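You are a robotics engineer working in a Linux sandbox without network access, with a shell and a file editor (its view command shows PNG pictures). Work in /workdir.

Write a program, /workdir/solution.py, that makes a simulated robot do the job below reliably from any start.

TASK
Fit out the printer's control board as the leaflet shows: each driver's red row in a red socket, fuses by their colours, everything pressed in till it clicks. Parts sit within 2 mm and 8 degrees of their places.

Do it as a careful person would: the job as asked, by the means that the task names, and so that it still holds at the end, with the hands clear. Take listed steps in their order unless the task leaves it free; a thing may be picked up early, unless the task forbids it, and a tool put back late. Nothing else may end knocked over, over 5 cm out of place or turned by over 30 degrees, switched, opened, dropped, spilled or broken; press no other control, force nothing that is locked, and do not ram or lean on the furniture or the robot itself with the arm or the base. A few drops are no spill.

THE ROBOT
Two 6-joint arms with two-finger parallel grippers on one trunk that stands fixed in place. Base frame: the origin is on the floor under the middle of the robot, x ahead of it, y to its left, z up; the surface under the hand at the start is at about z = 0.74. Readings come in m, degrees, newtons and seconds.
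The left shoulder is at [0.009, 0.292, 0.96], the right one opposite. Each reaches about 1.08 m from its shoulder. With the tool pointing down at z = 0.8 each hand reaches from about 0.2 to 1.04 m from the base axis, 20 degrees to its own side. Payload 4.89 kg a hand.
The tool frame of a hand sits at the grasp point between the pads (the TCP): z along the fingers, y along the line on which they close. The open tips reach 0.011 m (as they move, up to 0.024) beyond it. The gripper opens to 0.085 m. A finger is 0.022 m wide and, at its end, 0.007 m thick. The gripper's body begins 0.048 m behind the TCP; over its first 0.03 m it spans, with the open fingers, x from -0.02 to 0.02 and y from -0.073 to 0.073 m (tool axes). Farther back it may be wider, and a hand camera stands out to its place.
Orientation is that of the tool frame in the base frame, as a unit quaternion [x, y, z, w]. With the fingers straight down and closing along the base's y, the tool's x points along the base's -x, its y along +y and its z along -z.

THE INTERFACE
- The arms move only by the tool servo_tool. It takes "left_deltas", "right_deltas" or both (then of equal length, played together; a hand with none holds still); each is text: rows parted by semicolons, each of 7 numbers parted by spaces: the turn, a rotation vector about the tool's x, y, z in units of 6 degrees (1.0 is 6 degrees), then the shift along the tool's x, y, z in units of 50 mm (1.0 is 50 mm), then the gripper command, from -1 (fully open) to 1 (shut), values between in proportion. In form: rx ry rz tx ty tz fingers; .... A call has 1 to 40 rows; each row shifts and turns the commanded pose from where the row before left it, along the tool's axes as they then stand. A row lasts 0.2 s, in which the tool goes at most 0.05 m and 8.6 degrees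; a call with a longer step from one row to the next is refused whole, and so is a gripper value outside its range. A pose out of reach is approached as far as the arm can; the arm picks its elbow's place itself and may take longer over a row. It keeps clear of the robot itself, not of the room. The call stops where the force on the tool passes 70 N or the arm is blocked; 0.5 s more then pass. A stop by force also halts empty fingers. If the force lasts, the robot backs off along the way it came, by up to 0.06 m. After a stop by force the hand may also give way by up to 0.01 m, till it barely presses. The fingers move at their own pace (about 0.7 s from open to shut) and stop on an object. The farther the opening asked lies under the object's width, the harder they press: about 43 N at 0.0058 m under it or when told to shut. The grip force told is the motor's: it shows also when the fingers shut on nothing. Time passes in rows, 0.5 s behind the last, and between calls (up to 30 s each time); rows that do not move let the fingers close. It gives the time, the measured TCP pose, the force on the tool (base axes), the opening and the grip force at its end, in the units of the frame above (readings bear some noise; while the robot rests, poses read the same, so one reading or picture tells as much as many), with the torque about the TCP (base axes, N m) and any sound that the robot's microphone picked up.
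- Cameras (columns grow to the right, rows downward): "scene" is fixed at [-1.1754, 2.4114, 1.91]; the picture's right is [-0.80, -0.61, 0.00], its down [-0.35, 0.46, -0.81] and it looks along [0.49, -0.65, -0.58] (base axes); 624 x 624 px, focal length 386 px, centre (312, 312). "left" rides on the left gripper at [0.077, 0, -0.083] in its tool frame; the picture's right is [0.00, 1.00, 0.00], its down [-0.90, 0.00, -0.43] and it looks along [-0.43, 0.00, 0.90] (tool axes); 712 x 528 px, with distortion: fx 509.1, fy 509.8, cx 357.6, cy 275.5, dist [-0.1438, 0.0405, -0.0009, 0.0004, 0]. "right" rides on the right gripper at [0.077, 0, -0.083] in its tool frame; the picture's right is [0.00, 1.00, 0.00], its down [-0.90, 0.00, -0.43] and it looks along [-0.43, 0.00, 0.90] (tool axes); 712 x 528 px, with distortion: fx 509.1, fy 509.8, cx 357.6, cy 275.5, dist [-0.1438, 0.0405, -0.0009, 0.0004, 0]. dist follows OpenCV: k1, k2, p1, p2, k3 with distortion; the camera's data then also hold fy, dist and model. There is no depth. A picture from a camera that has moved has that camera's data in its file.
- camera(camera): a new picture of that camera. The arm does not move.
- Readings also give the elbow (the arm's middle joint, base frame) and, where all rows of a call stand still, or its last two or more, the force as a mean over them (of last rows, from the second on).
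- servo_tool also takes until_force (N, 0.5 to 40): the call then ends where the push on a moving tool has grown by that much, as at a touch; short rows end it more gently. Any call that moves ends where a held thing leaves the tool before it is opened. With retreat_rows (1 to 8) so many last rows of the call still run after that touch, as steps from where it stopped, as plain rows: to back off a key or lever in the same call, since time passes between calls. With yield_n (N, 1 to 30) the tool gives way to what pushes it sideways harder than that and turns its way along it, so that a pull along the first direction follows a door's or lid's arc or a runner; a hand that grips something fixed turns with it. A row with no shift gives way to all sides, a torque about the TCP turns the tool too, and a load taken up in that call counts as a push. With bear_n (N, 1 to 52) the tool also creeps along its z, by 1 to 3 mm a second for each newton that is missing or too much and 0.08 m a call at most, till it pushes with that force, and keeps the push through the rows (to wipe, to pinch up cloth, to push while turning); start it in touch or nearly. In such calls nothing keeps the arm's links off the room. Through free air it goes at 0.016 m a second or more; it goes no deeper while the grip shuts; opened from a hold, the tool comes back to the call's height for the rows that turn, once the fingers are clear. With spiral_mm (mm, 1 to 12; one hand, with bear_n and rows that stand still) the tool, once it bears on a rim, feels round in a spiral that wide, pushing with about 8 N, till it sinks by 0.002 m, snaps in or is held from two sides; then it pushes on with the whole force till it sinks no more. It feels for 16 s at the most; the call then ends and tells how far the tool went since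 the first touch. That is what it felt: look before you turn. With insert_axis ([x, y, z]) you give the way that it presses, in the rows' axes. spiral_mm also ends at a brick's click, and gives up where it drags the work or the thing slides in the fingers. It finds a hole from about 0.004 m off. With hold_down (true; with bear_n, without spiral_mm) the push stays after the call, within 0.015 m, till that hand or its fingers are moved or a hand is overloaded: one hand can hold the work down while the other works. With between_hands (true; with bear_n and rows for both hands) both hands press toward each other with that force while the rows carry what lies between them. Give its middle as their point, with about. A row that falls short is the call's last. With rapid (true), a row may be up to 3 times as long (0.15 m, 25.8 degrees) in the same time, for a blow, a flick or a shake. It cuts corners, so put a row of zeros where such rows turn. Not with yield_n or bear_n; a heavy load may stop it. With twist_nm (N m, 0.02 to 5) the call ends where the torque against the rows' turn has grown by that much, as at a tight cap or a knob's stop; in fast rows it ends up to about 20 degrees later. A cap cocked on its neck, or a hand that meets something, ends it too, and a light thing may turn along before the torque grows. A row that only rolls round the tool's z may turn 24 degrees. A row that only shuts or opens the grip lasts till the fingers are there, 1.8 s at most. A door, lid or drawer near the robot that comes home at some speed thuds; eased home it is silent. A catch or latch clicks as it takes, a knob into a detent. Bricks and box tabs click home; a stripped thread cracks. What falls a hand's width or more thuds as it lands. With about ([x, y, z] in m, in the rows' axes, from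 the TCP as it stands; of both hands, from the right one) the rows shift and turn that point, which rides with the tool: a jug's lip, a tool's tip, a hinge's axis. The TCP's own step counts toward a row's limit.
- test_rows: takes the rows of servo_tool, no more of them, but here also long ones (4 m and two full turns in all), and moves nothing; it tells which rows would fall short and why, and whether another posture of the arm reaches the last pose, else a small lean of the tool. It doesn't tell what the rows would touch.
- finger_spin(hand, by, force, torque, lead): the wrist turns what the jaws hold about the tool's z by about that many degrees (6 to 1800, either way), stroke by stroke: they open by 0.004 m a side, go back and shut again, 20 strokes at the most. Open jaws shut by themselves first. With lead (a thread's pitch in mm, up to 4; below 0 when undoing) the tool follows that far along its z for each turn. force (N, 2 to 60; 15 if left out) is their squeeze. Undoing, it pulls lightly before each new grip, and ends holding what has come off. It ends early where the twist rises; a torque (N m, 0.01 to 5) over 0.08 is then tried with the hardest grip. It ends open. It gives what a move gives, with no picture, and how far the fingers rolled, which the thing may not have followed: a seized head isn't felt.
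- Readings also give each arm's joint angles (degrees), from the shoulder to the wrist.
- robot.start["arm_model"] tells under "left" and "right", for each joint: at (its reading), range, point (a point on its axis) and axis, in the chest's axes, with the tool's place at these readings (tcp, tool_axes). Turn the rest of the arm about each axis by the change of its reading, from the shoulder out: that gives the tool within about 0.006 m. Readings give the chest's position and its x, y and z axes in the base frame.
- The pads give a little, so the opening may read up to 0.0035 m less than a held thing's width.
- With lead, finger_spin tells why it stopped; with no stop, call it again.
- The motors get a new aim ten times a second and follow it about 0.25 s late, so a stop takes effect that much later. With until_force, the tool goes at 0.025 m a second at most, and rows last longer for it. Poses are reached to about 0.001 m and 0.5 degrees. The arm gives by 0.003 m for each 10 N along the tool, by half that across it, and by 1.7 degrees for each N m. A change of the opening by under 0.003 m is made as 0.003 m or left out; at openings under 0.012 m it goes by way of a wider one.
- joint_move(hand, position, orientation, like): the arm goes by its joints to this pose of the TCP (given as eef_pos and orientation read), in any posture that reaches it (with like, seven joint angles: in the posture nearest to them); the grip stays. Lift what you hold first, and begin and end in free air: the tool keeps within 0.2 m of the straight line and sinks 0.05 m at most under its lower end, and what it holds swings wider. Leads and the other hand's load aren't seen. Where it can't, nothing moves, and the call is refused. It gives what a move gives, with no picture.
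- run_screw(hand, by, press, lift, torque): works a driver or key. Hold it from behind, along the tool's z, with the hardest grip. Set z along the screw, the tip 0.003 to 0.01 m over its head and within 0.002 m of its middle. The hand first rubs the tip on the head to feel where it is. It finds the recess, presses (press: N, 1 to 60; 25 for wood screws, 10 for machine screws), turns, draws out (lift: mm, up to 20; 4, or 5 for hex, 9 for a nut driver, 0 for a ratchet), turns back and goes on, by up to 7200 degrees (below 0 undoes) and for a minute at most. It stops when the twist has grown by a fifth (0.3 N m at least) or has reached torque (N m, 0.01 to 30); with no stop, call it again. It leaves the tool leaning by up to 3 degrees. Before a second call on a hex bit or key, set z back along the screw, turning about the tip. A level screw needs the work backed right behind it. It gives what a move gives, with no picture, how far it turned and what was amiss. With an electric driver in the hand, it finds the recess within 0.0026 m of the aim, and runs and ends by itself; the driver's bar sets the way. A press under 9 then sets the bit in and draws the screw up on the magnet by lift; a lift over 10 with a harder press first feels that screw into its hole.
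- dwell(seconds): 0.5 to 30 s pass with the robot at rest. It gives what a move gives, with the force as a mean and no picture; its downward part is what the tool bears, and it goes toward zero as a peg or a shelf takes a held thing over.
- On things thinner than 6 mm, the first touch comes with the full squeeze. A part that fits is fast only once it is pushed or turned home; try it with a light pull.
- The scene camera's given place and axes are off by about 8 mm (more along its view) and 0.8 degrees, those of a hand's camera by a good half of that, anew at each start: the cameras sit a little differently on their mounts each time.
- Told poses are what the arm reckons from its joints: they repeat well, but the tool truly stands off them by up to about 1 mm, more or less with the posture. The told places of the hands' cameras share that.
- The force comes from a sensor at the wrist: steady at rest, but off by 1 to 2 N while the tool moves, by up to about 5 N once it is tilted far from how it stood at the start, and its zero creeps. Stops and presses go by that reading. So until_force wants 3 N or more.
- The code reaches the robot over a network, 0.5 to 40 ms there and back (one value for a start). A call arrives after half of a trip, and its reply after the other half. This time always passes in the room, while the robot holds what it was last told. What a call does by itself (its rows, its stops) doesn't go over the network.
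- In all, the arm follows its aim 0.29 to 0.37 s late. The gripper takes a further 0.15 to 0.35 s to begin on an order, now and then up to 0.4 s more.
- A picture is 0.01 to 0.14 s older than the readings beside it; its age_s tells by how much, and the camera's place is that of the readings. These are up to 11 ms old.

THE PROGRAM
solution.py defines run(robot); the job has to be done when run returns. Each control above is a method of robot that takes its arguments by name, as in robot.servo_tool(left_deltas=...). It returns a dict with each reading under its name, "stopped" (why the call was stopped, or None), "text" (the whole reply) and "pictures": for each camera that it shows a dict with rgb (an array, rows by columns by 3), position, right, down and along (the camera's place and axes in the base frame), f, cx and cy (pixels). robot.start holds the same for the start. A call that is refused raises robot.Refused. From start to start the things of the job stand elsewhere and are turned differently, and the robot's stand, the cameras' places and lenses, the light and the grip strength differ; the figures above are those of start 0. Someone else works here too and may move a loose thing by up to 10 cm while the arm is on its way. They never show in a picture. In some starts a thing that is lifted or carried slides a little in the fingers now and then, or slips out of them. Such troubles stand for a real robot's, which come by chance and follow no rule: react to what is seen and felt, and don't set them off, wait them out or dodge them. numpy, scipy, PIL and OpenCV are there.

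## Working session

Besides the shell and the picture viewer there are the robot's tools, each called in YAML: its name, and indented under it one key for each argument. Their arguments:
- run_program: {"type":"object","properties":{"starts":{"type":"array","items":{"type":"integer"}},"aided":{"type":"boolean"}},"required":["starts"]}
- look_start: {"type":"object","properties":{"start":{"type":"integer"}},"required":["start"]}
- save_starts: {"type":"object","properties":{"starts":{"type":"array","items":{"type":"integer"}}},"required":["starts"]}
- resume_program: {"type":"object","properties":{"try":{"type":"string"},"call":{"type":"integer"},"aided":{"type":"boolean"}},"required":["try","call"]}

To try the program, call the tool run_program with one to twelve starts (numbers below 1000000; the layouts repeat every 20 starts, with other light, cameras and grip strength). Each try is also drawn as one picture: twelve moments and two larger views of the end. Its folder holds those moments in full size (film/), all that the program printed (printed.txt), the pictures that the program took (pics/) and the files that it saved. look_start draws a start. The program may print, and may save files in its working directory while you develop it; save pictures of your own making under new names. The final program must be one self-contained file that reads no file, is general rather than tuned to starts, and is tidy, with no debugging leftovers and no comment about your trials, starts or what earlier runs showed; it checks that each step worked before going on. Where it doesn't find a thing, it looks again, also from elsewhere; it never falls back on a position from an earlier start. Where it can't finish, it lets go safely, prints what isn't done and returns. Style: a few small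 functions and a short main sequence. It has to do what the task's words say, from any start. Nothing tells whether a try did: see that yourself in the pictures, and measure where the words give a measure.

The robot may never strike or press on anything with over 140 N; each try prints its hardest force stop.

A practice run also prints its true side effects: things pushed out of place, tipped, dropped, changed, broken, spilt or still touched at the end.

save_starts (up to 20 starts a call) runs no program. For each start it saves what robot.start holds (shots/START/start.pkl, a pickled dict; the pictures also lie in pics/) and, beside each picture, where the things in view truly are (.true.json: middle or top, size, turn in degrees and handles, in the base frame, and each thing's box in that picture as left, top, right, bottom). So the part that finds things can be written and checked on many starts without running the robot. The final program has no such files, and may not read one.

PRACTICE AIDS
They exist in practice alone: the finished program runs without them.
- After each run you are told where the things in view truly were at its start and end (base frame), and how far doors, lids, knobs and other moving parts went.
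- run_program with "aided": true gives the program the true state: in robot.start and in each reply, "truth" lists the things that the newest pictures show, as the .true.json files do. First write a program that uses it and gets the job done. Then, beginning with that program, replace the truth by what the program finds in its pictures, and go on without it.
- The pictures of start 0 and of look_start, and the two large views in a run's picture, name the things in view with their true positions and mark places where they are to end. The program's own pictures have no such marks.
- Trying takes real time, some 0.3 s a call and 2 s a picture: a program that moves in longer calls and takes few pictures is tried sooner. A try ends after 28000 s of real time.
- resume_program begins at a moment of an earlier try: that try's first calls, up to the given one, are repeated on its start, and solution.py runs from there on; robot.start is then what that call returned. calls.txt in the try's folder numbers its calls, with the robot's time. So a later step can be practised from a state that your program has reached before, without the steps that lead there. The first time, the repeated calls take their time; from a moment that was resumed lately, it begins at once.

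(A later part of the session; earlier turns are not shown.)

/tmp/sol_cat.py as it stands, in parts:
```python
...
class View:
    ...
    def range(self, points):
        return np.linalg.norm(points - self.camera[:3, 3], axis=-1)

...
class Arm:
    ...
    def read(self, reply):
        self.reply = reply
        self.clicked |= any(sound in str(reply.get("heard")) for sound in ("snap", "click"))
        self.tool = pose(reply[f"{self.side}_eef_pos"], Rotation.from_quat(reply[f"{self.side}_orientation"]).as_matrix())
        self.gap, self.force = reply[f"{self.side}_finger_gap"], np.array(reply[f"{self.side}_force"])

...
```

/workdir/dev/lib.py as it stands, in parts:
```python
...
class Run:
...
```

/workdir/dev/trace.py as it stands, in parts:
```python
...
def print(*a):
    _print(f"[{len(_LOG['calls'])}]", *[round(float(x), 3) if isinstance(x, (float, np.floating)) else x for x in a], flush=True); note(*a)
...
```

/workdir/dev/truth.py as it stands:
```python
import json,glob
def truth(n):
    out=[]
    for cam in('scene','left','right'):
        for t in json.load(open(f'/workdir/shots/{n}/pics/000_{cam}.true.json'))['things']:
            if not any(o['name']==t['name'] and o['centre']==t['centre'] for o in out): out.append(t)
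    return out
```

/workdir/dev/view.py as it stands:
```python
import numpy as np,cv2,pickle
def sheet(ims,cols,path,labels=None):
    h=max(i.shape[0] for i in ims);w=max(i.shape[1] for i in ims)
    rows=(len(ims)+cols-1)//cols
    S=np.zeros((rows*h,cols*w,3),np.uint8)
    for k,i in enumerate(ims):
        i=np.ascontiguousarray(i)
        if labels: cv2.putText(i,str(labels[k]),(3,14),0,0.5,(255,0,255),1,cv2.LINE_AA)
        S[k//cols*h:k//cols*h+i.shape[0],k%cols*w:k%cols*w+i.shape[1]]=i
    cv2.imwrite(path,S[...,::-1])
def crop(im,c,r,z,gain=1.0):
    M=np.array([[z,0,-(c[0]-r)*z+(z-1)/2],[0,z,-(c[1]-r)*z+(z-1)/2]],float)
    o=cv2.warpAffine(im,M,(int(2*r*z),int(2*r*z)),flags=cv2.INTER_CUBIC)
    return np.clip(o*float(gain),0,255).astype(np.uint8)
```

run_program:
  starts: [54,65,74,56,58,61,63,64,68,69]
  aided: true

```text
start 54: the program ran to its end; ended at 2202 s after 957 calls; force stops 0; side effects: none; picture: runs/043_start54/film.png
truly, at the start (base frame, m): control unit middle [0.717, 0.554, 0.786], turned -42.0 degrees; stepper driver middle [0.544, 0.59, 0.747], turned 27.0 degrees; stepper driver middle [0.488, 0.564, 0.747], turned -114.0 degrees; stepper driver middle [0.522, 0.637, 0.751], turned -71.0 degrees; stepper driver middle [0.733, 0.68, 0.747], turned 49.0 degrees; blue fuse middle [0.846, 0.277, 0.742], turned -61.0 degrees; yellow fuse middle [0.753, 0.313, 0.742], turned 123.0 degrees; relay middle [0.542, 0.396, 0.748], turned 158.0 degrees; terminal plug middle [0.927, 0.306, 0.746], turned 1.0 degrees; fan mount middle [0.638, 0.445, 0.747], turned -62.0 degrees; red tape gun middle [0.429, 0.795, 0.769], turned 55.0 degrees
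truly, at the end (base frame, m): control unit middle [0.719, 0.557, 0.786], turned -42.0 degrees; red fuse middle [0.647, 0.588, 0.805], turned 138.0 degrees; blue fuse middle [0.666, 0.57, 0.805], turned -42.0 degrees; yellow fuse middle [0.686, 0.553, 0.805], turned -42.0 degrees; relay middle [0.71, 0.528, 0.81], turned 138.0 degrees; terminal plug middle [0.751, 0.484, 0.805], turned -42.0 degrees; terminal plug middle [0.728, 0.505, 0.805], turned -42.0 degrees; fan mount middle [0.732, 0.572, 0.833], turned 138.0 degrees; fuse rack middle [0.793, 0.411, 0.745], turned -45.0 degrees; control board leaflet middle [0.97, 0.667, 0.873], turned -39.0 degrees; motor shaft middle [0.467, -0.77, 0.809], turned to -0.0 degrees (shut 0.0, open 360.0); double gear middle [0.537, -0.679, 0.751], turned -135.0 degrees; gearbox frame middle [0.428, -0.81, 0.8], turned -135.0 degrees; double gear middle [0.601, -0.615, 0.751], turned -135.0 degrees; output gear middle [0.601, -0.743, 0.76], turned -135.0 degrees
truly, parts that move: shipping carton back bottom flap turns from 90 (shut) to 0 (open) degrees: 0 at the start, 0 to 0 on the way, 0 at the end; shipping carton back wall turns from 90 (shut) to 0 (open) degrees: 178 at the start, 178 to 178 on the way, 178 at the end; shipping carton back top flap turns from 90 (shut) to 0 (open) degrees: 0 at the start, 0 to 0 on the way, 0 at the end; shipping carton right bottom flap turns from 90 (shut) to 0 (open) degrees: -0 at the start, -0 to -0 on the way, -0 at the end; shipping carton right wall turns from 90 (shut) to 0 (open) degrees: 2 at the start, 2 to 2 on the way, 2 at the end; shipping carton right top flap turns from 90 (shut) to 0 (open) degrees: -0 at the start, -0 to -0 on the way, -0 at the end; motor shaft turns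 from 0 (shut) to 360 (open) degrees: -0 at the start, -0 to -0 on the way, -0 at the end
[764] fan mount: it is not in the fingers
[814] fan mount: it does not click
[864] fan mount: it does not click
[910] fan mount: it does not come free
[957] All parts have clicked into their seats.
[957] cpu 606.519

start 65: the program ran to its end; ended at 1915 s after 885 calls; force stops 0; side effects: none; picture: runs/043_start65/film.png
truly, at the start (base frame, m): control unit middle [0.684, 0.521, 0.786], turned 96.0 degrees; stepper driver middle [0.558, 0.428, 0.747], turned -113.0 degrees; stepper driver middle [0.42, 0.495, 0.747], turned 52.0 degrees; stepper driver middle [0.523, 0.598, 0.747], turned 34.0 degrees; stepper driver middle [0.457, 0.642, 0.747], turned -99.0 degrees; stepper driver middle [0.596, 0.67, 0.747], turned 88.0 degrees; red fuse middle [0.863, 0.464, 0.742], turned -43.0 degrees; blue fuse middle [0.74, 0.36, 0.745], turned -131.0 degrees; yellow fuse middle [0.842, 0.345, 0.742], turned -135.0 degrees; relay middle [0.924, 0.295, 0.748], turned -88.0 degrees; terminal plug middle [0.631, 0.363, 0.746], turned 172.0 degrees; fan mount middle [0.528, 0.363, 0.747], turned 145.0 degrees; red tape gun middle [0.394, 0.76, 0.769], turned 55.0 degrees
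truly, at the end (base frame, m): control unit middle [0.684, 0.521, 0.786], turned 96.0 degrees; red fuse middle [0.717, 0.45, 0.805], turned 96.0 degrees; blue fuse middle [0.714, 0.476, 0.805], turned 96.0 degrees; yellow fuse middle [0.711, 0.502, 0.805], turned 96.0 degrees; relay middle [0.709, 0.536, 0.81], turned 96.0 degrees; terminal plug middle [0.712, 0.566, 0.805], turned 96.0 degrees; terminal plug middle [0.708, 0.596, 0.805], turned 96.0 degrees; fan mount middle [0.664, 0.519, 0.833], turned 96.0 degrees; fuse rack middle [0.758, 0.376, 0.745], turned -45.0 degrees; control board leaflet middle [0.775, 0.789, 0.873], turned -45.0 degrees; motor shaft middle [0.432, -0.805, 0.809], turned to -0.0 degrees (shut 0.0, open 360.0); double gear middle [0.566, -0.651, 0.751], turned -135.0 degrees; double gear middle [0.502, -0.714, 0.751], turned -135.0 degrees; gearbox frame middle [0.392, -0.845, 0.8], turned -135.0 degrees; output gear middle [0.566, -0.778, 0.76], turned -135.0 degrees
truly, parts that move: shipping carton right bottom flap turns from 90 (shut) to 0 (open) degrees: -0 at the start, -0 to -0 on the way, -0 at the end; shipping carton right wall turns from 90 (shut) to 0 (open) degrees: 2 at the start, 2 to 2 on the way, 2 at the end; shipping carton back bottom flap turns from 90 (shut) to 0 (open) degrees: 0 at the start, 0 to 0 on the way, 0 at the end; shipping carton back wall turns from 90 (shut) to 0 (open) degrees: 178 at the start, 178 to 178 on the way, 178 at the end; shipping carton right top flap turns from 90 (shut) to 0 (open) degrees: -0 at the start, -0 to -0 on the way, -0 at the end; shipping carton back top flap turns from 90 (shut) to 0 (open) degrees: 0 at the start, 0 to 0 on the way, 0 at the end; motor shaft turns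 from 0 (shut) to 360 (open) degrees: -0 at the start, -0 to -0 on the way, -0 at the end
[720] plug: it is not in the fingers
[885] All parts have clicked into their seats.
[885] cpu 260.634

start 74: the program ran to its end; ended at 2520 s after 861 calls; force stops 0; side effects: none; picture: runs/043_start74/film.png
truly, at the start (base frame, m): control unit middle [0.717, 0.554, 0.786], turned -42.0 degrees; stepper driver middle [0.544, 0.59, 0.747], turned 27.0 degrees; stepper driver middle [0.488, 0.564, 0.747], turned -114.0 degrees; stepper driver middle [0.522, 0.637, 0.751], turned -71.0 degrees; stepper driver middle [0.6, 0.707, 0.747], turned -23.0 degrees; stepper driver middle [0.733, 0.68, 0.747], turned 49.0 degrees; red fuse middle [0.865, 0.407, 0.742], turned 80.0 degrees; blue fuse middle [0.846, 0.277, 0.742], turned -61.0 degrees; yellow fuse middle [0.753, 0.313, 0.742], turned 123.0 degrees; relay middle [0.542, 0.396, 0.748], turned 158.0 degrees; terminal plug middle [0.91, 0.352, 0.746], turned -129.0 degrees; terminal plug middle [0.927, 0.306, 0.746], turned 1.0 degrees; fan mount middle [0.638, 0.445, 0.747], turned -62.0 degrees; red tape gun middle [0.429, 0.795, 0.769], turned 55.0 degrees
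truly, at the end (base frame, m): control unit middle [0.693, 0.617, 0.786], turned -32.0 degrees; stepper driver middle [0.676, 0.33, 0.747], turned -156.0 degrees; blue fuse middle [0.846, 0.277, 0.742], turned -61.0 degrees; yellow fuse middle [0.753, 0.313, 0.742], turned 123.0 degrees; terminal plug middle [0.91, 0.352, 0.746], turned -129.0 degrees; terminal plug middle [0.927, 0.306, 0.746], turned 1.0 degrees; fan mount middle [0.638, 0.445, 0.747], turned -62.0 degrees; fuse rack middle [0.793, 0.411, 0.745], turned -45.0 degrees; motor shaft middle [0.467, -0.77, 0.809], turned to -0.0 degrees (shut 0.0, open 360.0); double gear middle [0.537, -0.679, 0.751], turned -135.0 degrees; gearbox frame middle [0.428, -0.81, 0.8], turned -135.0 degrees; double gear middle [0.601, -0.615, 0.751], turned -135.0 degrees; output gear middle [0.601, -0.743, 0.76], turned -135.0 degrees
truly, parts that move: motor shaft turns from 0 (shut) to 360 (open) degrees: -0 at the start, -0 to -0 on the way, -0 at the end; shipping carton back bottom flap turns from 90 (shut) to 0 (open) degrees: 0 at the start, 0 to 0 on the way, 0 at the end; shipping carton back wall turns from 90 (shut) to 0 (open) degrees: 178 at the start, 178 to 178 on the way, 178 at the end; shipping carton right bottom flap turns from 90 (shut) to 0 (open) degrees: -0 at the start, -0 to -0 on the way, -0 at the end; shipping carton right wall turns from 90 (shut) to 0 (open) degrees: 2 at the start, 2 to 2 on the way, 2 at the end; shipping carton back top flap turns from 90 (shut) to 0 (open) degrees: 0 at the start, 0 to 0 on the way, 0 at the end; shipping carton right top flap turns from 90 (shut) to 0 (open) degrees: -0 at the start, -0 to -0 on the way, -0 at the end
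[209] driver: it is the wrong way round
[318] driver: there is no way to take hold of it
[441] driver: there is no way to take hold of it
[488] driver: it does not come free
[531] driver: there is no way to take hold of it
[574] driver: there is no way to take hold of it
[623] driver: there is no way to take hold of it
[689] driver: there is no way to take hold of it
[766] driver: there is no way to take hold of it
[812] driver: the fingers met something above it
[860] driver: it is not in the fingers
[861] Stopped: the driver could not be fitted. Not fitted: driver, red fuse, blue fuse, yellow fuse, relay, plug, plug, fan mount.
[861] cpu 1463.993

start 56: the program ran to its end; ended at 2085 s after 909 calls; force stops 0; side effects: none; picture: runs/043_start56/film.png
truly, at the start (base frame, m): control unit middle [0.829, -0.26, 0.786], turned -167.0 degrees; stepper driver middle [0.687, -0.096, 0.747], turned -36.0 degrees; stepper driver middle [0.823, -0.047, 0.747], turned 62.0 degrees; stepper driver middle [0.855, -0.103, 0.747], turned 9.0 degrees; stepper driver middle [0.758, -0.024, 0.747], turned -49.0 degrees; stepper driver middle [0.911, -0.153, 0.747], turned 28.0 degrees; red fuse middle [0.979, -0.516, 0.742], turned -29.0 degrees; blue fuse middle [0.769, -0.357, 0.742], turned 60.0 degrees; yellow fuse middle [0.81, -0.492, 0.742], turned 53.0 degrees; relay middle [0.93, -0.411, 0.748], turned 170.0 degrees; terminal plug middle [0.646, -0.482, 0.746], turned -68.0 degrees; terminal plug middle [0.856, -0.5, 0.746], turned -122.0 degrees; fan mount middle [0.646, -0.256, 0.747], turned 110.0 degrees; red tape gun middle [0.816, 0.109, 0.769], turned 10.0 degrees
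truly, at the end (base frame, m): control unit middle [0.829, -0.26, 0.786], turned -167.0 degrees; stepper driver middle [0.889, -0.267, 0.807], turned -167.0 degrees; stepper driver middle [0.834, -0.279, 0.807], turned -167.0 degrees; stepper driver middle [0.807, -0.286, 0.807], turned -167.0 degrees; stepper driver middle [0.861, -0.273, 0.807], turned -167.0 degrees; stepper driver middle [0.779, -0.292, 0.807], turned -167.0 degrees; red fuse middle [0.896, -0.219, 0.805], turned -167.0 degrees; blue fuse middle [0.871, -0.225, 0.805], turned -167.0 degrees; yellow fuse middle [0.845, -0.231, 0.805], turned -167.0 degrees; relay middle [0.812, -0.236, 0.81], turned 13.0 degrees; terminal plug middle [0.781, -0.238, 0.805], turned -166.0 degrees; terminal plug middle [0.752, -0.244, 0.805], turned -166.0 degrees; fan mount middle [0.834, -0.279, 0.833], turned 13.0 degrees; control board leaflet middle [1.106, -0.283, 0.873], turned -90.0 degrees; fuse rack middle [0.802, -0.42, 0.745], turned -90.0 degrees; red tape gun middle [0.816, 0.109, 0.769], turned 10.0 degrees
truly, parts that move: shipping carton left bottom flap turns from 90 (shut) to 0 (open) degrees: 0 at the start, 0 to 0 on the way, 0 at the end; shipping carton right wall turns from 90 (shut) to 0 (open) degrees: 2 at the start, 2 to 2 on the way, 2 at the end; shipping carton back bottom flap turns from 90 (shut) to 0 (open) degrees: 0 at the start, 0 to 0 on the way, 0 at the end; shipping carton right bottom flap turns from 90 (shut) to 0 (open) degrees: -0 at the start, -0 to -0 on the way, -0 at the end; shipping carton right top flap turns from 90 (shut) to 0 (open) degrees: -0 at the start, -0 to -0 on the way, -0 at the end; shipping carton back top flap turns from 90 (shut) to 0 (open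) degrees: 0 at the start, 0 to 0 on the way, 0 at the end; shipping carton back wall turns from 90 (shut) to 0 (open) degrees: 178 at the start, 178 to 178 on the way, 178 at the end
[130] driver: it is not in the fingers
[909] All parts have clicked into their seats.
[909] cpu 307.974

start 58: the program ran to its end; ended at 2436 s after 1060 calls; force stops 0; side effects: none; picture: runs/043_start58/film.png
truly, at the start (base frame, m): control unit middle [0.787, -0.265, 0.786], turned -85.0 degrees; stepper driver middle [0.661, -0.095, 0.747], turned 131.0 degrees; stepper driver middle [0.678, -0.016, 0.747], turned -154.0 degrees; stepper driver middle [0.793, -0.026, 0.747], turned 81.0 degrees; stepper driver middle [0.728, -0.111, 0.747], turned 121.0 degrees; red fuse middle [0.929, -0.248, 0.742], turned 117.0 degrees; blue fuse middle [0.767, -0.451, 0.745], turned 58.0 degrees; yellow fuse middle [0.858, -0.475, 0.745], turned -106.0 degrees; relay middle [0.93, -0.377, 0.748], turned -154.0 degrees; terminal plug middle [0.921, -0.197, 0.746], turned 73.0 degrees; terminal plug middle [0.689, -0.461, 0.746], turned -12.0 degrees; fan mount middle [0.657, -0.301, 0.747], turned -80.0 degrees; red tape gun middle [0.816, 0.109, 0.769], turned 10.0 degrees; shipping carton right bottom flap middle [0.7, 0.315, 0.744], turned to -0.0 degrees (shut 90.0, open 0.0)
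truly, at the end (base frame, m): control unit middle [0.788, -0.265, 0.786], turned -85.0 degrees; stepper driver middle [0.805, -0.235, 0.807], turned -85.0 degrees; stepper driver middle [0.803, -0.207, 0.807], turned -85.0 degrees; stepper driver middle [0.812, -0.319, 0.807], turned -85.0 degrees; stepper driver middle [0.81, -0.291, 0.807], turned -85.0 degrees; stepper driver middle [0.807, -0.263, 0.807], turned -85.0 degrees; red fuse middle [0.756, -0.193, 0.805], turned -85.0 degrees; blue fuse middle [0.759, -0.219, 0.805], turned -85.0 degrees; yellow fuse middle [0.761, -0.245, 0.805], turned -85.0 degrees; relay middle [0.762, -0.279, 0.81], turned -85.0 degrees; terminal plug middle [0.762, -0.339, 0.805], turned -86.0 degrees; terminal plug middle [0.759, -0.309, 0.805], turned -85.0 degrees; fan mount middle [0.807, -0.263, 0.833], turned 95.0 degrees; fuse rack middle [0.848, -0.456, 0.745], turned -79.0 degrees; control board leaflet middle [1.09, -0.341, 0.873], turned -90.0 degrees; shipping carton left bottom flap middle [0.7, 0.525, 0.748], turned to 0.0 degrees (shut 90.0, open 0.0)
truly, parts that move: shipping carton right bottom flap turns from 90 (shut) to 0 (open) degrees: -0 at the start, -0 to -0 on the way, -0 at the end; shipping carton right wall turns from 90 (shut) to 0 (open) degrees: 2 at the start, 2 to 2 on the way, 2 at the end; shipping carton right top flap turns from 90 (shut) to 0 (open) degrees: -0 at the start, -0 to -0 on the way, -0 at the end; shipping carton back bottom flap turns from 90 (shut) to 0 (open) degrees: 0 at the start, 0 to 0 on the way, 0 at the end; shipping carton left bottom flap turns from 90 (shut) to 0 (open) degrees: 0 at the start, 0 to 0 on the way, 0 at the end
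[85] driver: it is not in the fingers
[454] red fuse: it is not in the fingers
[522] red fuse: it is not in the fingers
[772] relay: it is not in the fingers
[1060] All parts have clicked into their seats.
[1060] cpu 464.205

start 61: the program ran to its end; ended at 1864 s after 851 calls; force stops 0; side effects: none; picture: runs/043_start61/film.png
truly, at the start (base frame, m): control unit middle [0.904, -0.174, 0.786], turned 96.0 degrees; stepper driver middle [0.907, -0.023, 0.747], turned 87.0 degrees; stepper driver middle [0.72, 0.062, 0.751], turned 81.0 degrees; stepper driver middle [0.852, 0.003, 0.751], turned -93.0 degrees; stepper driver middle [0.946, 0.026, 0.747], turned 141.0 degrees; stepper driver middle [0.971, -0.04, 0.747], turned -21.0 degrees; red fuse middle [0.927, -0.402, 0.742], turned 27.0 degrees; blue fuse middle [0.706, -0.165, 0.742], turned -59.0 degrees; yellow fuse middle [0.818, -0.417, 0.742], turned -128.0 degrees; relay middle [0.687, -0.334, 0.748], turned 160.0 degrees; terminal plug middle [0.722, -0.236, 0.746], turned -165.0 degrees; terminal plug middle [0.757, -0.373, 0.746], turned 158.0 degrees; fan mount middle [0.765, -0.115, 0.747], turned -86.0 degrees
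truly, at the end (base frame, m): control unit middle [0.904, -0.174, 0.786], turned 97.0 degrees; stepper driver middle [0.884, -0.176, 0.807], turned 97.0 degrees; stepper driver middle [0.89, -0.232, 0.807], turned 97.0 degrees; stepper driver middle [0.887, -0.204, 0.807], turned 97.0 degrees; stepper driver middle [0.881, -0.149, 0.807], turned 97.0 degrees; stepper driver middle [0.878, -0.121, 0.807], turned 96.0 degrees; red fuse middle [0.938, -0.245, 0.805], turned -83.0 degrees; blue fuse middle [0.935, -0.219, 0.805], turned -83.0 degrees; yellow fuse middle [0.932, -0.193, 0.805], turned -83.0 degrees; relay middle [0.929, -0.159, 0.81], turned 96.0 degrees; terminal plug middle [0.931, -0.129, 0.805], turned 96.0 degrees; terminal plug middle [0.928, -0.099, 0.805], turned 96.0 degrees; fan mount middle [0.884, -0.176, 0.833], turned -83.0 degrees; fuse rack middle [0.852, -0.32, 0.745], turned -90.0 degrees; control board leaflet middle [1.148, -0.221, 0.873], turned -79.0 degrees; red tape gun middle [0.866, 0.209, 0.769], turned 10.0 degrees
truly, parts that move: shipping carton back bottom flap turns from 90 (shut) to 0 (open) degrees: 0 at the start, 0 to 0 on the way, 0 at the end; shipping carton right wall turns from 90 (shut) to 0 (open) degrees: 2 at the start, 2 to 2 on the way, 2 at the end; shipping carton right top flap turns from 90 (shut) to 0 (open) degrees: -0 at the start, -0 to -0 on the way, -0 at the end
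[308] driver: it is not in the fingers
[851] All parts have clicked into their seats.
[851] cpu 281.394

start 63: the program ran to its end; ended at 2372 s after 1025 calls; force stops 0; side effects: none; picture: runs/043_start63/film.png
truly, at the start (base frame, m): control unit middle [0.836, -0.156, 0.786], turned -81.0 degrees; stepper driver middle [0.736, 0.0, 0.747], turned 63.0 degrees; stepper driver middle [0.657, 0.013, 0.747], turned -158.0 degrees; stepper driver middle [0.926, 0.012, 0.747], turned 93.0 degrees; stepper driver middle [0.729, 0.047, 0.747], turned -67.0 degrees; stepper driver middle [0.793, -0.002, 0.751], turned 83.0 degrees; red fuse middle [0.903, -0.345, 0.742], turned 77.0 degrees; blue fuse middle [0.725, -0.384, 0.742], turned -133.0 degrees; yellow fuse middle [0.894, -0.43, 0.742], turned 131.0 degrees; relay middle [0.686, -0.475, 0.748], turned -178.0 degrees; terminal plug middle [0.77, -0.491, 0.746], turned -164.0 degrees; terminal plug middle [0.937, -0.264, 0.746], turned 0.0 degrees; fan mount middle [0.655, -0.134, 0.747], turned -101.0 degrees; fuse rack middle [0.802, -0.32, 0.745], turned -90.0 degrees
truly, at the end (base frame, m): control unit middle [0.836, -0.156, 0.786], turned -81.0 degrees; stepper driver middle [0.856, -0.153, 0.807], turned -81.0 degrees; stepper driver middle [0.848, -0.098, 0.807], turned -81.0 degrees; stepper driver middle [0.864, -0.208, 0.807], turned -81.0 degrees; stepper driver middle [0.852, -0.125, 0.807], turned -81.0 degrees; stepper driver middle [0.86, -0.181, 0.807], turned -81.0 degrees; red fuse middle [0.801, -0.087, 0.805], turned -81.0 degrees; blue fuse middle [0.804, -0.112, 0.805], turned -81.0 degrees; yellow fuse middle [0.808, -0.138, 0.805], turned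 -81.0 degrees; relay middle [0.812, -0.172, 0.81], turned -82.0 degrees; terminal plug middle [0.81, -0.202, 0.805], turned -81.0 degrees; terminal plug middle [0.815, -0.232, 0.805], turned -81.0 degrees; fan mount middle [0.856, -0.153, 0.833], turned -81.0 degrees; fuse rack middle [0.802, -0.32, 0.745], turned -90.0 degrees; control board leaflet middle [1.112, -0.096, 0.873], turned -93.0 degrees; red tape gun middle [0.816, 0.209, 0.769], turned 10.0 degrees
truly, parts that move: shipping carton left bottom flap turns from 90 (shut) to 0 (open) degrees: 0 at the start, 0 to 0 on the way, 0 at the end; shipping carton back bottom flap turns from 90 (shut) to 0 (open) degrees: 0 at the start, 0 to 0 on the way, 0 at the end; shipping carton back wall turns from 90 (shut) to 0 (open) degrees: 178 at the start, 178 to 178 on the way, 178 at the end; shipping carton right bottom flap turns from 90 (shut) to 0 (open) degrees: -0 at the start, -0 to -0 on the way, -0 at the end; shipping carton right wall turns from 90 (shut) to 0 (open) degrees: 2 at the start, 2 to 2 on the way, 2 at the end; shipping carton back top flap turns from 90 (shut) to 0 (open) degrees: 0 at the start, 0 to 0 on the way, 0 at the end; shipping carton right top flap turns from 90 (shut) to 0 (open) degrees: -0 at the start, -0 to -0 on the way, -0 at the end
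[63] driver: something is in the way on the table
[451] red fuse: it is not in the fingers
[581] blue fuse: it is not in the fingers
[695] yellow fuse: it is not in the fingers
[1025] All parts have clicked into their seats.
[1025] cpu 420.332

start 64: the program ran to its end; ended at 1775 s after 796 calls; force stops 0; side effects: none; picture: runs/043_start64/film.png
truly, at the start (base frame, m): control unit middle [0.845, -0.188, 0.786], turned -105.0 degrees; stepper driver middle [0.745, 0.017, 0.747], turned -107.0 degrees; stepper driver middle [0.65, -0.027, 0.747], turned -82.0 degrees; stepper driver middle [0.908, -0.037, 0.751], turned -83.0 degrees; stepper driver middle [0.858, 0.016, 0.747], turned 109.0 degrees; stepper driver middle [0.765, -0.034, 0.747], turned 148.0 degrees; red fuse middle [0.836, -0.339, 0.745], turned 96.0 degrees; blue fuse middle [0.732, -0.317, 0.744], turned 121.0 degrees; yellow fuse middle [0.753, -0.441, 0.742], turned -40.0 degrees; relay middle [0.785, -0.497, 0.748], turned 140.0 degrees; terminal plug middle [0.922, -0.336, 0.746], turned -109.0 degrees; terminal plug middle [0.926, -0.415, 0.746], turned -155.0 degrees; fan mount middle [0.695, -0.186, 0.747], turned 100.0 degrees; fuse rack middle [0.756, -0.349, 0.745], turned -84.0 degrees; red tape gun middle [0.816, 0.159, 0.769], turned 10.0 degrees
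truly, at the end (base frame, m): control unit middle [0.845, -0.188, 0.786], turned -105.0 degrees; stepper driver middle [0.871, -0.166, 0.807], turned -105.0 degrees; stepper driver middle [0.878, -0.139, 0.807], turned -105.0 degrees; stepper driver middle [0.85, -0.247, 0.807], turned -105.0 degrees; stepper driver middle [0.857, -0.22, 0.807], turned -105.0 degrees; stepper driver middle [0.864, -0.193, 0.807], turned -105.0 degrees; red fuse middle [0.84, -0.11, 0.805], turned -105.0 degrees; blue fuse middle [0.833, -0.135, 0.805], turned -105.0 degrees; yellow fuse middle [0.827, -0.16, 0.805], turned -105.0 degrees; relay middle [0.816, -0.193, 0.81], turned -104.0 degrees; terminal plug middle [0.803, -0.22, 0.805], turned -105.0 degrees; terminal plug middle [0.795, -0.249, 0.805], turned -104.0 degrees; fan mount middle [0.864, -0.193, 0.833], turned 76.0 degrees; control board leaflet middle [1.075, -0.256, 0.873], turned -85.0 degrees; fuse rack middle [0.756, -0.349, 0.745], turned -84.0 degrees; red tape gun middle [0.816, 0.159, 0.769], turned 10.0 degrees
truly, parts that move: shipping carton left bottom flap turns from 90 (shut) to 0 (open) degrees: 0 at the start, 0 to 0 on the way, 0 at the end; shipping carton back bottom flap turns from 90 (shut) to 0 (open) degrees: 0 at the start, 0 to 0 on the way, 0 at the end; shipping carton back wall turns from 90 (shut) to 0 (open) degrees: 178 at the start, 178 to 178 on the way, 178 at the end; shipping carton right wall turns from 90 (shut) to 0 (open) degrees: 2 at the start, 2 to 2 on the way, 2 at the end; shipping carton right top flap turns from 90 (shut) to 0 (open) degrees: -0 at the start, -0 to -0 on the way, -0 at the end
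[796] All parts have clicked into their seats.
[796] cpu 244.967

start 68: the program ran to its end; ended at 2222 s after 951 calls; force stops 0; side effects: none; picture: runs/043_start68/film.png
truly, at the start (base frame, m): control unit middle [0.846, -0.16, 0.786], turned -90.0 degrees; stepper driver middle [0.78, 0.023, 0.747], turned -5.0 degrees; stepper driver middle [0.838, 0.023, 0.747], turned -177.0 degrees; stepper driver middle [0.744, -0.027, 0.747], turned 167.0 degrees; stepper driver middle [0.898, 0.014, 0.747], turned 137.0 degrees; stepper driver middle [0.958, -0.001, 0.747], turned -74.0 degrees; red fuse middle [0.808, -0.386, 0.742], turned -19.0 degrees; blue fuse middle [0.644, -0.25, 0.742], turned -97.0 degrees; yellow fuse middle [0.9, -0.336, 0.745], turned -80.0 degrees; relay middle [0.639, -0.354, 0.748], turned -130.0 degrees; terminal plug middle [0.828, -0.467, 0.746], turned -50.0 degrees; terminal plug middle [0.72, -0.438, 0.746], turned -68.0 degrees; fan mount middle [0.675, -0.071, 0.747], turned 89.0 degrees; red tape gun middle [0.816, 0.209, 0.769], turned 10.0 degrees; fuse rack middle [0.871, -0.316, 0.745], turned -80.0 degrees; shipping carton right bottom flap middle [0.7, 0.415, 0.744], turned to -0.0 degrees (shut 90.0, open 0.0)
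truly, at the end (base frame, m): control unit middle [0.846, -0.16, 0.786], turned -90.0 degrees; stepper driver middle [0.865, -0.104, 0.807], turned -90.0 degrees; stepper driver middle [0.865, -0.132, 0.807], turned -90.0 degrees; stepper driver middle [0.866, -0.188, 0.807], turned -90.0 degrees; stepper driver middle [0.866, -0.16, 0.807], turned -90.0 degrees; stepper driver middle [0.866, -0.216, 0.807], turned -90.0 degrees; red fuse middle [0.821, -0.086, 0.805], turned -90.0 degrees; blue fuse middle [0.82, -0.112, 0.805], turned -90.0 degrees; yellow fuse middle [0.821, -0.138, 0.805], turned -90.0 degrees; relay middle [0.819, -0.172, 0.81], turned -90.0 degrees; terminal plug middle [0.814, -0.232, 0.805], turned -90.0 degrees; terminal plug middle [0.813, -0.202, 0.805], turned -90.0 degrees; fan mount middle [0.866, -0.16, 0.833], turned -90.0 degrees; fuse rack middle [0.871, -0.316, 0.745], turned -80.0 degrees; control board leaflet middle [1.111, -0.138, 0.873], turned -92.0 degrees; red tape gun middle [0.816, 0.209, 0.769], turned 10.0 degrees
truly, parts that move: shipping carton right bottom flap turns from 90 (shut) to 0 (open) degrees: -0 at the start, -0 to -0 on the way, -0 at the end; shipping carton back bottom flap turns from 90 (shut) to 0 (open) degrees: 0 at the start, 0 to 0 on the way, 0 at the end; shipping carton left bottom flap turns from 90 (shut) to 0 (open) degrees: 0 at the start, 0 to 0 on the way, 0 at the end; shipping carton back wall turns from 90 (shut) to 0 (open) degrees: 178 at the start, 178 to 178 on the way, 178 at the end; shipping carton right wall turns from 90 (shut) to 0 (open) degrees: 2 at the start, 2 to 2 on the way, 2 at the end; shipping carton back top flap turns from 90 (shut) to 0 (open) degrees: 0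 at the start, 0 to 0 on the way, 0 at the end; shipping carton right top flap turns from 90 (shut) to 0 (open) degrees: -0 at the start, -0 to -0 on the way, -0 at the end
[80] driver: it is not in the fingers
[626] yellow fuse: it is not in the fingers
[951] All parts have clicked into their seats.
[951] cpu 419.274

start 69: the program ran to its end; ended at 2261 s after 982 calls; force stops 0; side effects: none; picture: runs/043_start69/film.png
truly, at the start (base frame, m): control unit middle [0.871, -0.145, 0.786], turned 88.0 degrees; stepper driver middle [0.731, -0.167, 0.747], turned -68.0 degrees; stepper driver middle [0.837, 0.01, 0.747], turned 37.0 degrees; stepper driver middle [0.671, -0.098, 0.747], turned -25.0 degrees; stepper driver middle [0.95, 0.068, 0.747], turned 162.0 degrees; stepper driver middle [0.899, 0.027, 0.747], turned 10.0 degrees; red fuse middle [0.743, -0.226, 0.742], turned 137.0 degrees; blue fuse middle [0.736, -0.44, 0.742], turned 142.0 degrees; yellow fuse middle [0.794, -0.298, 0.745], turned 157.0 degrees; relay middle [0.921, -0.304, 0.748], turned -78.0 degrees; terminal plug middle [0.786, -0.485, 0.746], turned -101.0 degrees; terminal plug middle [0.89, -0.412, 0.746], turned -75.0 degrees; fan mount middle [0.667, -0.301, 0.747], turned -93.0 degrees; fuse rack middle [0.802, -0.32, 0.745], turned -90.0 degrees; red tape gun middle [0.816, 0.209, 0.769], turned 10.0 degrees
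truly, at the end (base frame, m): control unit middle [0.871, -0.145, 0.786], turned 88.0 degrees; stepper driver middle [0.85, -0.173, 0.807], turned 88.0 degrees; stepper driver middle [0.851, -0.145, 0.807], turned 89.0 degrees; stepper driver middle [0.85, -0.201, 0.807], turned 88.0 degrees; stepper driver middle [0.853, -0.089, 0.807], turned 88.0 degrees; stepper driver middle [0.852, -0.117, 0.807], turned 89.0 degrees; red fuse middle [0.894, -0.22, 0.805], turned -92.0 degrees; blue fuse middle [0.895, -0.194, 0.805], turned 88.0 degrees; yellow fuse middle [0.896, -0.168, 0.805], turned 88.0 degrees; relay middle [0.899, -0.134, 0.81], turned -91.0 degrees; terminal plug middle [0.905, -0.104, 0.805], turned 88.0 degrees; terminal plug middle [0.906, -0.074, 0.805], turned 89.0 degrees; fan mount middle [0.851, -0.145, 0.833], turned 88.0 degrees; fuse rack middle [0.802, -0.32, 0.745], turned -90.0 degrees; red tape gun middle [0.816, 0.209, 0.769], turned 10.0 degrees; control board leaflet middle [1.115, -0.213, 0.873], turned -80.0 degrees
truly, parts that move: shipping carton left bottom flap turns from 90 (shut) to 0 (open) degrees: 0 at the start, 0 to 0 on the way, 0 at the end; shipping carton back bottom flap turns from 90 (shut) to 0 (open) degrees: 0 at the start, 0 to 0 on the way, 0 at the end; shipping carton back wall turns from 90 (shut) to 0 (open) degrees: 178 at the start, 178 to 178 on the way, 178 at the end; shipping carton right bottom flap turns from 90 (shut) to 0 (open) degrees: -0 at the start, -0 to -0 on the way, -0 at the end; shipping carton right wall turns from 90 (shut) to 0 (open) degrees: 2 at the start, 2 to 2 on the way, 2 at the end; shipping carton back top flap turns from 90 (shut) to 0 (open) degrees: 0 at the start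, 0 to 0 on the way, 0 at the end; shipping carton right top flap turns from 90 (shut) to 0 (open) degrees: -0 at the start, -0 to -0 on the way, -0 at the end
[644] relay: it is not in the fingers
[828] plug: it is not in the fingers
[982] All parts have clicked into their seats.
[982] cpu 338.163
```

```bash
cd /workdir; awk -F'[][]' '$2>=190 && $2<=492' runs/043_start74/notes.txt | grep -v "\] part [0-9.]* [^d]\|hint \|rack \|leaflet\|refit\|aligned\|steer\|press \|load\|raw\|lower\|sight held" | cut -c1-150 | head -48; python3 - <<'E'
exec(open('/workdir/dev/lib.py').read())
R=Run('043_start74'); last=None
for i in range(1,len(R.calls)+1):
    for x in R.calls[i-1][2].get('truth',[]):
        if x['name']=='control unit' and (last is None or np.linalg.norm(np.array(x['centre'])-last)>0.003): print(i,x['centre'],x['yaw'],end=' | '); last=np.array(x['centre'])
E
```

```text
[193] confirm 0.767 [-0.14 -0.08  0.06]
[193] == checkpoint driver
[199] inspect 0.74 driver [521.38 636.72 751.53] tilt 0.1 xz -0.00 yz -0.00 yaw 110.2 low 0.0 [2.39 5.88 0.21]
[199] plan 0.288 14.0 0.196 0.003 driver [704.55 636.51 807.73] tilt 0.1 xz 0.00 yz -0.00 yaw -30.8 low 56.2
[204] closed 14.0 14.0 [0.5 0.6 0.8] [ 0.49 -0.35  0.43] 43.5
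[209] driver: it is the wrong way round
[218] board [693.89 618.38 786.  ] -30.968 [    0.62 12248.89     0.29  2134.87]
[242] part 1.129 driver [519.81 630.08 751.27] tilt 2.0 xz -0.03 yz 0.02 yaw -67.8 low -0.6
[242] part 1.044 driver [731.98 680.94 747.36] tilt 102.1 xz 0.98 yz 0.01 yaw 51.3 low -0.0
[242] part 0.93 driver [596.71 704.69 747.34] tilt 102.1 xz 0.98 yz 0.01 yaw -21.0 low -0.1
[252] == checkpoint driver
[258] inspect 0.782 driver [520.43 635.42 751.53] tilt 0.1 xz -0.00 yz 0.00 yaw -67.9 low 0.0 [0.61 5.34 0.26]
[258] plan 0.285 14.0 0.178 0.003 driver [703.54 634.67 807.73] tilt 0.1 xz 0.00 yz -0.00 yaw -31.0 low 56.2
[262] closed 14.0 14.0 [ 1.1 -0.1  1.1] [ 0.7  -0.76 -0.86] 44.2
[272] rim [ 0.27  4.51 -1.06] [ 0.07 -0.1  -0.05] [ 0.8 -0.3  0.8] 14.0 None [([0.707, 0.638, 0.813], -32.0, 0)]
[277] touch [-0.34 -0.39 -4.47] [0.11 0.02 0.02] [1.3 1.  0.7] 14.0 None [([0.704, 0.634, 0.808], -32.0, 0)]
[282] pressed [-0.08 -0.1  -5.67] [-0.17 -0.29 -0.09] [-1.4  2.7  3.1] 14.0 None [([0.704, 0.635, 0.807], -32.0, 0)]
[294] confirm 0.965 [-0.09 -0.01  0.03]
[294] == checkpoint driver
[300] inspect 0.799 driver [599.23 707.69 747.33] tilt 101.9 xz 0.98 yz 0.00 yaw -21.5 low 0.0 [ 2.52  3.   -0.01]
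[300] plan 17.149 20.3 0.058 0.0 driver [685.12 317.48 747.33] tilt 102.0 xz 0.98 yz 0.00 yaw -154.8 low 0.0
[305] closed 20.4 20.3 [0.7 0.9 0.6] [ 0.71 -1.61  0.06] 43.5
[312] == checkpoint driver
[318] inspect 0.899 driver [688.09 318.5  746.26] tilt 101.9 xz 0.98 yz 0.00 yaw -152.7 low -1.1 [ 2.97  1.02 -1.07]
[318] driver: there is no way to take hold of it
[322] board [878.51 787.16 781.1 ] -115.38 [  0.29 316.53   0.23 317.56]
[322] board [694.39 618.   785.59] -30.997 [    0.6  17017.71     0.28  6355.5 ]
[346] part 1.281 driver [690.32 321.5  747.15] tilt 101.8 xz 0.98 yz -0.00 yaw -152.9 low -0.2
[346] part 1.104 driver [737.6  686.53 747.23] tilt 102.5 xz 0.98 yz -0.01 yaw 49.5 low -0.2
[356] == checkpoint driver
[362] inspect 0.778 driver [684.16 316.94 747.33] tilt 102.0 xz 0.98 yz 0.00 yaw -152.9 low 0.0 [-6.17 -4.55  0.19]
[362] plan 11.144 20.3 77.968 24.0 driver [688.27 316.32 751.5 ] tilt 0.0 xz 0.00 yz 0.00 yaw 25.6 low 0.0
[366] closed 20.4 20.3 [ 0.5  1.5 -1.9] [-0.59  0.25  0.21] 43.1
[373] == checkpoint driver
[379] inspect 0.853 driver [691.05 318.28 750.61] tilt 1.4 xz 0.00 yz 0.02 yaw 28.4 low -1.1 [ 2.78  1.96 -0.89]
[379] plan 0.286 14.0 1.361 0.01 driver [727.67 620.34 807.41] tilt 0.1 xz 0.00 yz -0.00 yaw -31.0 low 55.9
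[383] closed 14.0 14.0 [ 1.2 -0.3  0.7] [-0.38  0.16 -0.43] 43.3
[388] has slid [2.49 0.02 0.  ] 0.351 [0.21 0.36 0.54 0.8 ]
[394] rim [-0.44  5.31 -3.  ] [ 0.12  0.15 -0.26] [ 1.2 -0.7  0.3] 14.0 None [([0.729, 0.625, 0.813], -32.0, 0)]
[401] touch [-0.    0.13 -4.88] [-0.01 -0.35 -0.17] [1.7 0.4 0.3] 14.0 None [([0.728, 0.619, 0.808], -32.0, 0)]
[405] pressed [-0.04 -0.1  -6.08] [-0.04 -0.23 -0.28] [1.3 0.1 2.7] 14.0 None [([0.728, 0.619, 0.807], -32.0, 0)]
[417] confirm 0.957 [ 0.09 -0.03  0.17]
[417] == checkpoint driver
[423] inspect 0.825 driver [731.18 676.43 745.81] tilt 101.5 xz 0.98 yz 0.03 yaw 50.8 low -1.9 [ -6.43 -10.1   -1.42]
[423] plan 31.636 20.84 0.0 0.0 driver [688.27 316.32 748.69] tilt 101.5 xz 0.98 yz 0.03 yaw 76.4 low 1.0
[427] closed 20.4 20.84 [ 1.  -0.1 -0.2] [ 1.35 -0.6   0.19] 44.0
[435] == checkpoint driver
[441] inspect 0.797 driver [690.47 324.57 745.34] tilt 102.7 xz 0.98 yz -0.01 yaw 78.7 low -2.1 [ 2.21  8.25 -3.36]
1 [0.717, 0.554, 0.786] -42.0 | 17 [0.694, 0.618, 0.786] -33.0 | 
```

```bash
cd /workdir && ls runs | tail -12 && wc -l src/*
```

```text
042_start66
042_start67
043_start54
043_start56
043_start58
043_start61
043_start63
043_start64
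043_start65
043_start68
043_start69
043_start74
   29 src/00_head.py
  166 src/10_geom.py
  140 src/20_models.py
  300 src/30_vision.py
  191 src/35_table.py
  133 src/40_arm.py
  214 src/50_bench.py
  165 src/60_plan.py
  230 src/70_act.py
  135 src/90_main.py
 1703 total
```

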